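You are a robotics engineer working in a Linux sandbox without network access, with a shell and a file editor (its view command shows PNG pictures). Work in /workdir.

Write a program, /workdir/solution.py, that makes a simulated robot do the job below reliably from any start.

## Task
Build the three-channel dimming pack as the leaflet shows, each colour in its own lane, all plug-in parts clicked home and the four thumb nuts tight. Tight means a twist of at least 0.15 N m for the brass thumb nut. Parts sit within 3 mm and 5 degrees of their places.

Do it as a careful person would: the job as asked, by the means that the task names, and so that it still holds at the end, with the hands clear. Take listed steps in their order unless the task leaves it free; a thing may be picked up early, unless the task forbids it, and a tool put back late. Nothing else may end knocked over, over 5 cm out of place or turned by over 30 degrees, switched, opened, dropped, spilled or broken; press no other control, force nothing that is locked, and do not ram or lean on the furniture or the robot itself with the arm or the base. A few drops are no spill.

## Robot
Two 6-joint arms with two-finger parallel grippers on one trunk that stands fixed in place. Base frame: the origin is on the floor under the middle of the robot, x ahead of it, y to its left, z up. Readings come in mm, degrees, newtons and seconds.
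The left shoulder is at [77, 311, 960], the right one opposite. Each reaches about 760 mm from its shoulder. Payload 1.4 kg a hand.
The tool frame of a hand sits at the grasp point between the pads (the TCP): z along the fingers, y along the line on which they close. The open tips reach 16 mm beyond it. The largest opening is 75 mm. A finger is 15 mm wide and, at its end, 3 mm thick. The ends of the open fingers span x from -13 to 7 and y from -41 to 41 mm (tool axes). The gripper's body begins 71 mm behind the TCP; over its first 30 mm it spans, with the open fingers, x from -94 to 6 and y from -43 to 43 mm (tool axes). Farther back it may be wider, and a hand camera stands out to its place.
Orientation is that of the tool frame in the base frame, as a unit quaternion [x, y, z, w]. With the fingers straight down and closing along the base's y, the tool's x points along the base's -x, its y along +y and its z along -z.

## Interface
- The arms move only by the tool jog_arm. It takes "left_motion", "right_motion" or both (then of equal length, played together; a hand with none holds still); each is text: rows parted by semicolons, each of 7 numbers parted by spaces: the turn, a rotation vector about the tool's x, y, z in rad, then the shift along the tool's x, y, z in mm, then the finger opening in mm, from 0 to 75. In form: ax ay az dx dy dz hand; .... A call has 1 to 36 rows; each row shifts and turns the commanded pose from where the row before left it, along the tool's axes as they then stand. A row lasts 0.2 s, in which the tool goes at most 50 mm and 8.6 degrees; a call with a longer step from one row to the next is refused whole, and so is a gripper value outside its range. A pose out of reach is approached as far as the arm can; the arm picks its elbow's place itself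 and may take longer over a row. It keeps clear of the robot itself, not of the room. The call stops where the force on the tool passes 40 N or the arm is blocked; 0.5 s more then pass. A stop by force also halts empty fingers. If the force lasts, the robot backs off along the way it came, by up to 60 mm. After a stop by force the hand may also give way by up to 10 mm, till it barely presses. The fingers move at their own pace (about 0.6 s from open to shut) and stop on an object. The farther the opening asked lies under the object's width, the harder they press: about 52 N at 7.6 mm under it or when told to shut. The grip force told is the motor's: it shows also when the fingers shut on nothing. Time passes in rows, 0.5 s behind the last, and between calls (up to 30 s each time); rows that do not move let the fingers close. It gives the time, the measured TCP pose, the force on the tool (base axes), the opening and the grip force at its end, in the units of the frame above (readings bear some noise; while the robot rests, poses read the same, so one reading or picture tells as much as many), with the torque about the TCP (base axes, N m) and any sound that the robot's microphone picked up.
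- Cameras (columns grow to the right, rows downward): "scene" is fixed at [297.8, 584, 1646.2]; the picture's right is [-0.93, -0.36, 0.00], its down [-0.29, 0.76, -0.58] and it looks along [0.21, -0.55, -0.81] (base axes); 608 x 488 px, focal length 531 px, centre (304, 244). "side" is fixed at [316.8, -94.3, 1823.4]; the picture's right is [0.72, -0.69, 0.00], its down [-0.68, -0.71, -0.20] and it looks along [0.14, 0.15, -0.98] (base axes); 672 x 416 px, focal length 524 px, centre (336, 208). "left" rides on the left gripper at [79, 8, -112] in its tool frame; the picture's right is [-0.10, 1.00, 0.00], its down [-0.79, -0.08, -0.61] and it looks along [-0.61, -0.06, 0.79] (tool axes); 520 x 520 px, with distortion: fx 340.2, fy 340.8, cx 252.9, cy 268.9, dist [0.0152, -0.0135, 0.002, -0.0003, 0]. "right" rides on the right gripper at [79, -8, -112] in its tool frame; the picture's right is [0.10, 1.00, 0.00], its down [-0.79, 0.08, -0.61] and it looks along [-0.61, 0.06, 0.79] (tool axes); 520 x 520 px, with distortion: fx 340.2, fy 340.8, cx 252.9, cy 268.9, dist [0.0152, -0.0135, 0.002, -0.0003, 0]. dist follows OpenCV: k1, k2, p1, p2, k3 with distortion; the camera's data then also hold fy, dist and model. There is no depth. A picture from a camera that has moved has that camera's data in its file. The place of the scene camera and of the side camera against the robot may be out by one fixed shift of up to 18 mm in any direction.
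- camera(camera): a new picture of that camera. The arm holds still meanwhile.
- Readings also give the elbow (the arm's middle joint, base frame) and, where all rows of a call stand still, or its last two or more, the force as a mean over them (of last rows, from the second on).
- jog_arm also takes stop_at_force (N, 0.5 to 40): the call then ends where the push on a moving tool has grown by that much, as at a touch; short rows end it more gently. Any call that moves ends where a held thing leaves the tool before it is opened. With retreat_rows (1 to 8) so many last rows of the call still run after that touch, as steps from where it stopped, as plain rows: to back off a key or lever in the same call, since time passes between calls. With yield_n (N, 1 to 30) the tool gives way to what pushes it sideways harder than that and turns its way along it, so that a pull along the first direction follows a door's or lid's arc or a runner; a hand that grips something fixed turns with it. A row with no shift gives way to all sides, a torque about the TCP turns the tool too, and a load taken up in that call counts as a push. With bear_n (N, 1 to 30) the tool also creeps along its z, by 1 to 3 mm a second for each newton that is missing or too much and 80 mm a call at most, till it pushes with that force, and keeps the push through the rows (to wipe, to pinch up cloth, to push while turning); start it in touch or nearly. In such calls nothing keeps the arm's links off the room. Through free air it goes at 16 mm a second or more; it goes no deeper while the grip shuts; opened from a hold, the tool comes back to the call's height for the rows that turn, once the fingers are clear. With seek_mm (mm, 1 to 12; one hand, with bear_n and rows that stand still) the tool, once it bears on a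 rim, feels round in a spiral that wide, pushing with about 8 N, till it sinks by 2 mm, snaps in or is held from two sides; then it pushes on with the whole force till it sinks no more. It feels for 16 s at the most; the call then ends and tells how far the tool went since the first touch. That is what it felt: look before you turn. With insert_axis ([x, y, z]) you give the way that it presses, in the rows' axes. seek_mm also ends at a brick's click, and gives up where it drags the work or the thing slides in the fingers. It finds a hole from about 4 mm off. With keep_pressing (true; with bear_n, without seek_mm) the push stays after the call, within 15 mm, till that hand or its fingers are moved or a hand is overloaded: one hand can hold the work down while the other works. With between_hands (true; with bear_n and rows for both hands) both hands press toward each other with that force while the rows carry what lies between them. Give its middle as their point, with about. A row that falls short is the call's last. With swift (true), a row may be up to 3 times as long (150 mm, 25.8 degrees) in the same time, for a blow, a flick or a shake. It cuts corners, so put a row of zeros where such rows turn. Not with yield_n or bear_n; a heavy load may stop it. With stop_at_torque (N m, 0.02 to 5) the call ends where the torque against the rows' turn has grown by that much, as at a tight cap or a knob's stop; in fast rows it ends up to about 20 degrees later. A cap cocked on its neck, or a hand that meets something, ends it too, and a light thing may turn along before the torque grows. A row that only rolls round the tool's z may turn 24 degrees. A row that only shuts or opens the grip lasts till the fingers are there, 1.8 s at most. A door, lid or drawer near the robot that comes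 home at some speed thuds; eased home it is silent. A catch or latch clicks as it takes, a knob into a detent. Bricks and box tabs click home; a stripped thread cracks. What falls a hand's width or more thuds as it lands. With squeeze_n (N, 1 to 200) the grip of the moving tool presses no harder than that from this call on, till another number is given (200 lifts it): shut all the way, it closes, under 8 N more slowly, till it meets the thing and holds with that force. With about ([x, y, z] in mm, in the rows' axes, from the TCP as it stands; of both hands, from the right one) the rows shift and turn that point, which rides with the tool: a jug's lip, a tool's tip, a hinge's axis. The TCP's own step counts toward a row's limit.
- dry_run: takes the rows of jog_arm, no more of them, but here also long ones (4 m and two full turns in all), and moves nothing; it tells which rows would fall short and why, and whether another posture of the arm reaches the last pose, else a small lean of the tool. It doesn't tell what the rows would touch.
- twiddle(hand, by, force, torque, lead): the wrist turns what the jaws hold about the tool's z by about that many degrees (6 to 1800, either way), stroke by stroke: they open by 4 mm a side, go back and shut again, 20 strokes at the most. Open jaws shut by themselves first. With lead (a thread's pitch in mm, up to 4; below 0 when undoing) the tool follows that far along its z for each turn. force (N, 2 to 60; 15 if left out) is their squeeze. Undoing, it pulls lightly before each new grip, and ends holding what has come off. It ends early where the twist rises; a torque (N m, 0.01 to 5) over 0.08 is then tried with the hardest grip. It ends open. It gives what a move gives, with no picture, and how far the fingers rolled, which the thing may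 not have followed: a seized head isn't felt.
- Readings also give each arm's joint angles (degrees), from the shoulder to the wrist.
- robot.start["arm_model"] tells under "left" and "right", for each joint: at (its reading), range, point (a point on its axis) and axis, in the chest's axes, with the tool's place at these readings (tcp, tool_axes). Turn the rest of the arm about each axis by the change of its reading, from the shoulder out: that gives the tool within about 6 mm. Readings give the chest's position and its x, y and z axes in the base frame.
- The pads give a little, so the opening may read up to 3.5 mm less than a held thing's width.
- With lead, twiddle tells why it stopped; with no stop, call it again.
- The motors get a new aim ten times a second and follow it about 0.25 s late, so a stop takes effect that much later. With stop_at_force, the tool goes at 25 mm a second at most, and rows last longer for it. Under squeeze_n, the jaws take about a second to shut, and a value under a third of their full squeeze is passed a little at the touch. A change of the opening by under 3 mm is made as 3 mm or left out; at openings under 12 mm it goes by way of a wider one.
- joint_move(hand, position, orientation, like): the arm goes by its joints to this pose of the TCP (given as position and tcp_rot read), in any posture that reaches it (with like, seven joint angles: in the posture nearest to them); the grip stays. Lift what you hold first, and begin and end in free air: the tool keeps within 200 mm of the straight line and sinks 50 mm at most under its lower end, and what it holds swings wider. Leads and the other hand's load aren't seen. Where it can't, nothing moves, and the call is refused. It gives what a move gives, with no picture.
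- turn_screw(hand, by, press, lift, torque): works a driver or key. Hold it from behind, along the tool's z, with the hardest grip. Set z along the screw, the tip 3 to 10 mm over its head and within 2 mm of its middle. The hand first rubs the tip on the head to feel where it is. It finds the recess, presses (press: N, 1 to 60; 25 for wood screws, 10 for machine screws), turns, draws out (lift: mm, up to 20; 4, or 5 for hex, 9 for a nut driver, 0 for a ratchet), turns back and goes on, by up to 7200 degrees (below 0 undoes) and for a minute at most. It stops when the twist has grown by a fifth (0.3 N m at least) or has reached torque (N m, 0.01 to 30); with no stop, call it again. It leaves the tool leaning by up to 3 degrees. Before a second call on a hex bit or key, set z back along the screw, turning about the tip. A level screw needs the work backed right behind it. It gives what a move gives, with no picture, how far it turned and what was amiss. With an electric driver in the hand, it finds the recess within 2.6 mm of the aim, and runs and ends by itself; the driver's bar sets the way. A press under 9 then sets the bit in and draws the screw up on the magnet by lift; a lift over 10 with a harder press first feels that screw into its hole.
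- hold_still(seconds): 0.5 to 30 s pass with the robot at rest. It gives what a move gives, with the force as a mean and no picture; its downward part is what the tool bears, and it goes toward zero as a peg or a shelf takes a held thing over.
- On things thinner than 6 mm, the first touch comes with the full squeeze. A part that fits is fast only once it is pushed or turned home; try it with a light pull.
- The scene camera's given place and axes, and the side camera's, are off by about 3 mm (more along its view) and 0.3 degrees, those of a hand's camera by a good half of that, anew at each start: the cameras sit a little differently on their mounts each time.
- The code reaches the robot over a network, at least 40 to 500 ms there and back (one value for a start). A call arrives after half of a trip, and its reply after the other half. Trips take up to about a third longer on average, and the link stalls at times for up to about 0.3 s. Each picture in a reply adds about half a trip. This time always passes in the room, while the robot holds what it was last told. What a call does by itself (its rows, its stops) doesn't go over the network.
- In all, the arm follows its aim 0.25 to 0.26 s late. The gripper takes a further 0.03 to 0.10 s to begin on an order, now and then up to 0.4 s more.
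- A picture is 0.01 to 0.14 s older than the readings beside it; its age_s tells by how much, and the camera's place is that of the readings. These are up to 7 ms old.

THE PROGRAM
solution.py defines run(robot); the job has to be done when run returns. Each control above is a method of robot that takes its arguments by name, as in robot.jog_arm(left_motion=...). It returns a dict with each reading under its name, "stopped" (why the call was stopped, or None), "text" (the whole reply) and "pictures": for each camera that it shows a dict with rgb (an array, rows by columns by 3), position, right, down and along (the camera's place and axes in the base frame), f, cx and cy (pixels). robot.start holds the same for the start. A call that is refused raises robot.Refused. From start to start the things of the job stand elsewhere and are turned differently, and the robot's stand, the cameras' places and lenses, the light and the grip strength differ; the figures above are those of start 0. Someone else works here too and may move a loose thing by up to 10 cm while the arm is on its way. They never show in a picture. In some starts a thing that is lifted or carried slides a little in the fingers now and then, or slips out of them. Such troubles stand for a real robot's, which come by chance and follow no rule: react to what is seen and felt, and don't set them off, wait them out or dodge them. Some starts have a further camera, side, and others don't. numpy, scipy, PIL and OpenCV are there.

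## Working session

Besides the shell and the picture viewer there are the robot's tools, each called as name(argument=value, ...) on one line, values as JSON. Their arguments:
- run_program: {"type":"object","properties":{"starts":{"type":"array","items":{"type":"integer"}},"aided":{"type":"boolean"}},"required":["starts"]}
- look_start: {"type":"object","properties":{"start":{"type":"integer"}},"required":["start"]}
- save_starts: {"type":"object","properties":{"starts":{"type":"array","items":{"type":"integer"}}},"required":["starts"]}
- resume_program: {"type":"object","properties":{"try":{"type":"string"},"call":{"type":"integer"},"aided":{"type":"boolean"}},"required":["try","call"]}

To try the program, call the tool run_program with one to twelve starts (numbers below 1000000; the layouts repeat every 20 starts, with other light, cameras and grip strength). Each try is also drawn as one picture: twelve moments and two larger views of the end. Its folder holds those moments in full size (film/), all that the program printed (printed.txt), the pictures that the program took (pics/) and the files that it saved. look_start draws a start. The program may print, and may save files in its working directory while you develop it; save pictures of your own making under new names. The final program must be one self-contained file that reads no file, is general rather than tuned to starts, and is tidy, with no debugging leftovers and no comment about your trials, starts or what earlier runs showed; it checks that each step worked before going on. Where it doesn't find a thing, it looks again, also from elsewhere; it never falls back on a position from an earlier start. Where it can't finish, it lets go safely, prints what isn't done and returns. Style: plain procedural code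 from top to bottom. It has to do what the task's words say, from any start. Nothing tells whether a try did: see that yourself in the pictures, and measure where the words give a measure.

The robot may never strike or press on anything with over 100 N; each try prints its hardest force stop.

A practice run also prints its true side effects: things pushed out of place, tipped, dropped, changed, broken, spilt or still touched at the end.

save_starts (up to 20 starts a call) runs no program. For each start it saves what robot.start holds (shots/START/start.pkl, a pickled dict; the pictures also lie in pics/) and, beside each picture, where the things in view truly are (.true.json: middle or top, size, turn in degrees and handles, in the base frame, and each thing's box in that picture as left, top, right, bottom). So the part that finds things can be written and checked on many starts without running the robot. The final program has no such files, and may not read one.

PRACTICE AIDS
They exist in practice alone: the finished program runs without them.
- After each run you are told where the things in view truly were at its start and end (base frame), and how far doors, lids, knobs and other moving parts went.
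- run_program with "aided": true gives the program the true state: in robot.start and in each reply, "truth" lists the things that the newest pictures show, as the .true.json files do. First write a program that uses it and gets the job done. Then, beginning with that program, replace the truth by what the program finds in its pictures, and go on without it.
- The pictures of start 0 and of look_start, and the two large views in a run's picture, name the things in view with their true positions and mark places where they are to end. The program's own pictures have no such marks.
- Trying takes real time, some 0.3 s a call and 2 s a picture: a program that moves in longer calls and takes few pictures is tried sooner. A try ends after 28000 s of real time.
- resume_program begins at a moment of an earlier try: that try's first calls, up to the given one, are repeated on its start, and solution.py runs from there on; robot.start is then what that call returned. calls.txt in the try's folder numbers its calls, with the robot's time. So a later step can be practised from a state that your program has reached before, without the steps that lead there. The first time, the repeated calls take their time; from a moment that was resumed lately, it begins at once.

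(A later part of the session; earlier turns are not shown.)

View /workdir/tmp/ends_053_0.png

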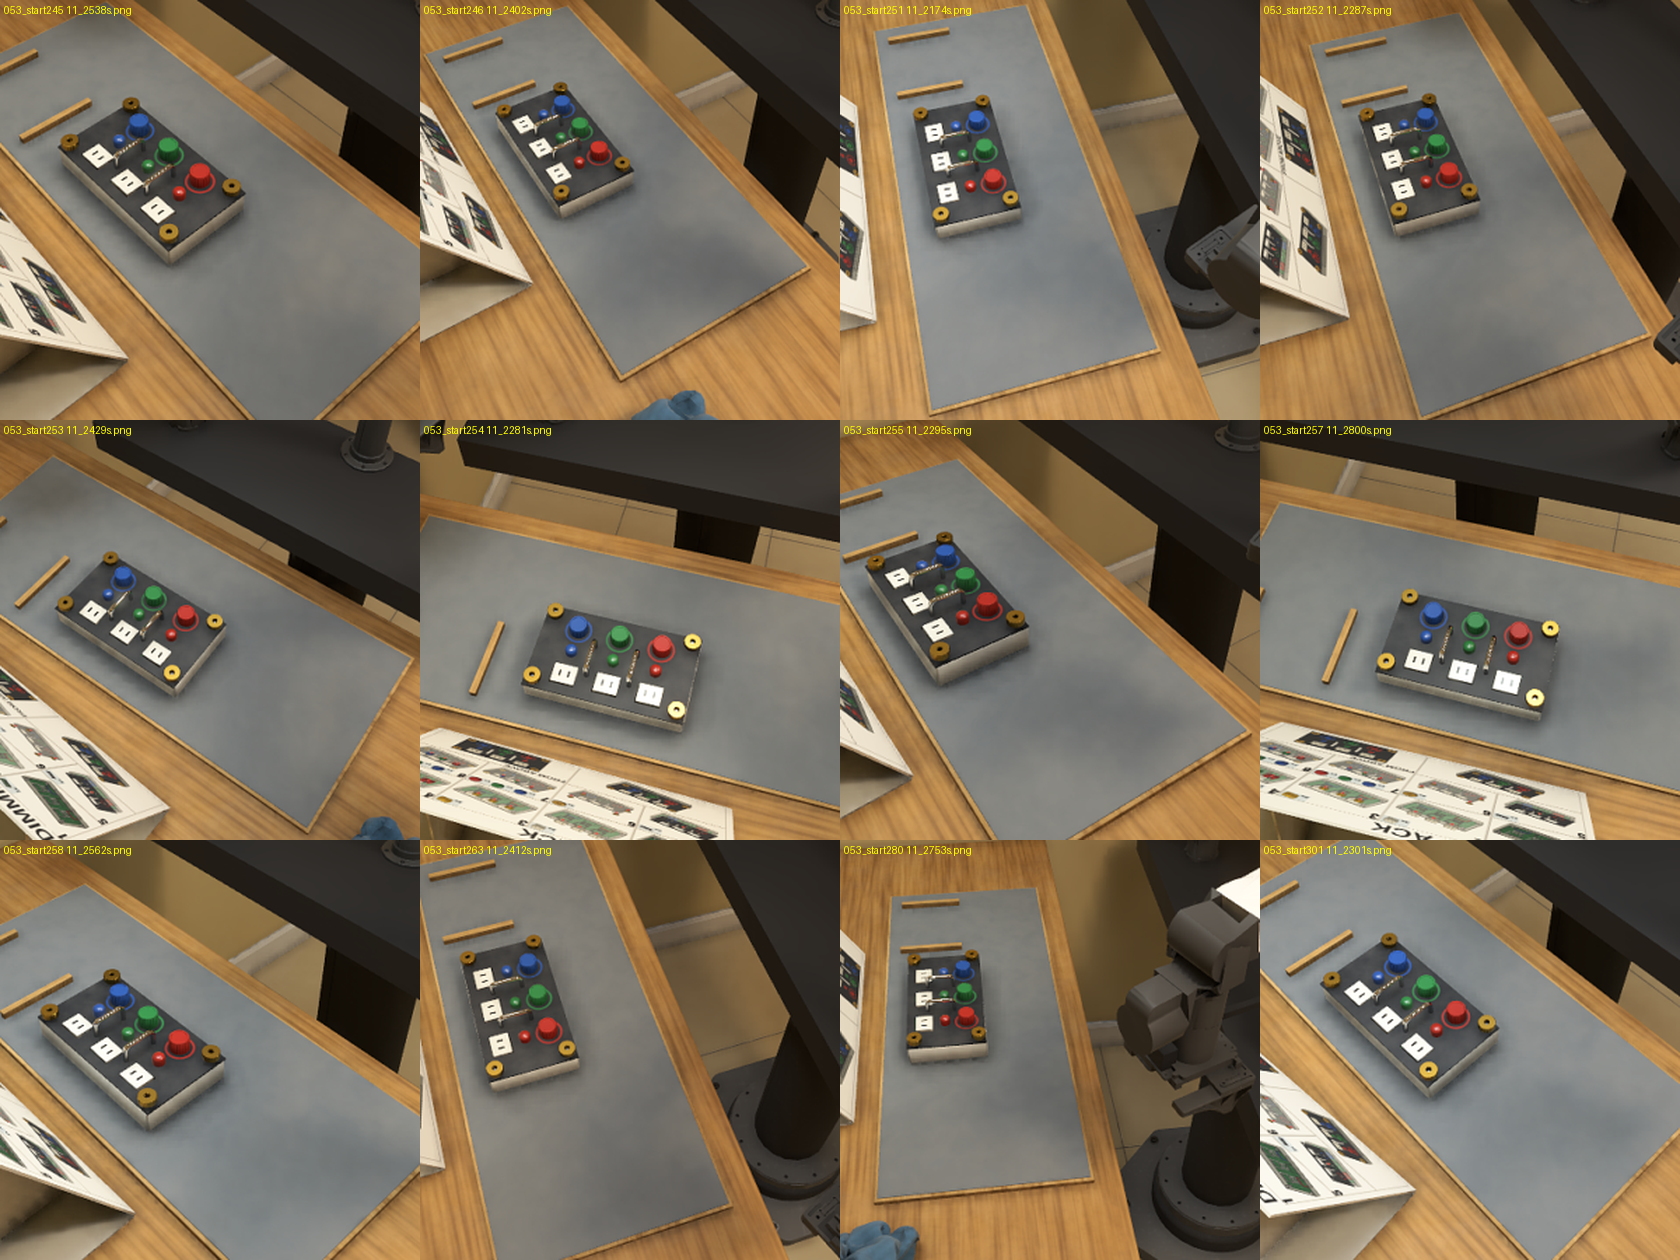

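```bash
cd /workdir; cat > dev/inside.py <<'EOF'
import glob,os,cv2,numpy as np
from PIL import Image, ImageDraw
starts=[245,251,252,255,301]; W=330
out=Image.new('RGB',(5*W,3*W))
for i,s in enumerate(starts):
    fs=sorted([f for f in glob.glob(f'/workdir/runs/053_start{s}/pics/*.png') if not os.path.basename(f).startswith('000')],key=lambda f:int(os.path.basename(f).split('_')[0]))
    good=[]
    for f in fs:
        h=cv2.cvtColor(cv2.imread(f),cv2.COLOR_BGR2HSV)
        if ((h[...,0]>45)&(h[...,0]<90)&(h[...,1]>110)&(h[...,2]>20)&(h[...,2]<110)).sum()>5000: good.append(f)
    for j,f in enumerate([good[-8],good[-4],good[-1]]):
        im=Image.open(f).convert('RGB').resize((W,W),Image.LANCZOS); ImageDraw.Draw(im).text((4,4),f'{s} {os.path.basename(f)}',fill=(255,255,0)); out.paste(im,(i*W,j*W))
out.save('/workdir/tmp/a.png')
EOF
python3 dev/inside.py
```

```text
(no output)
```

View /workdir/tmp/a.png

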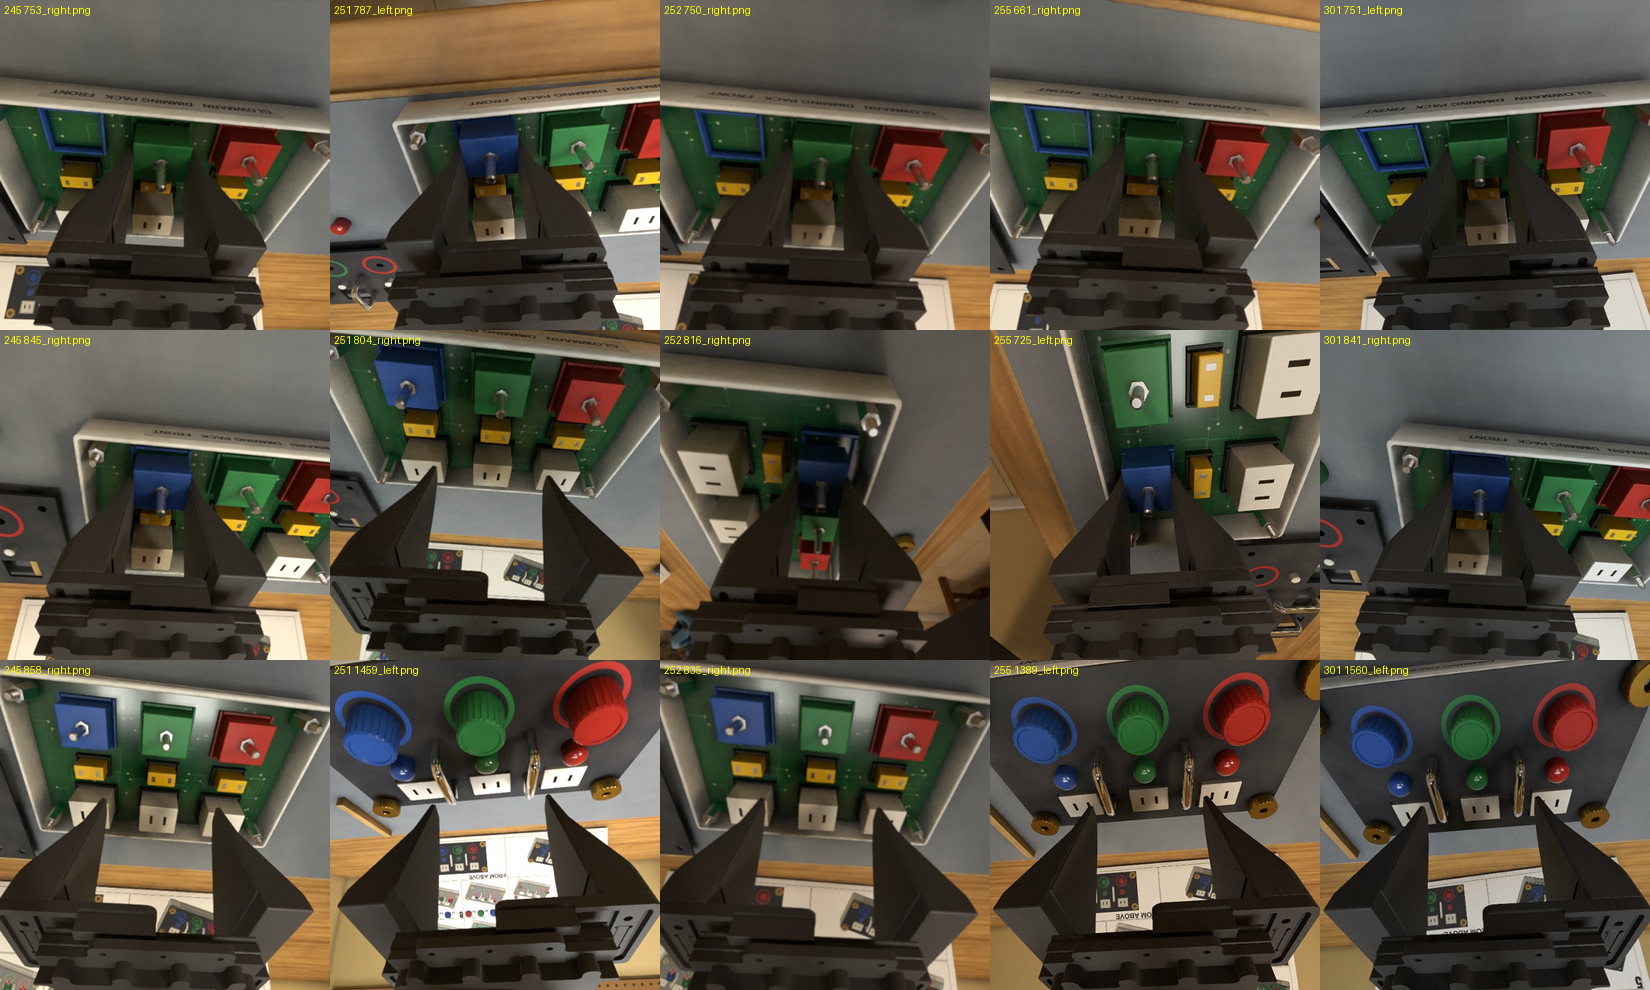

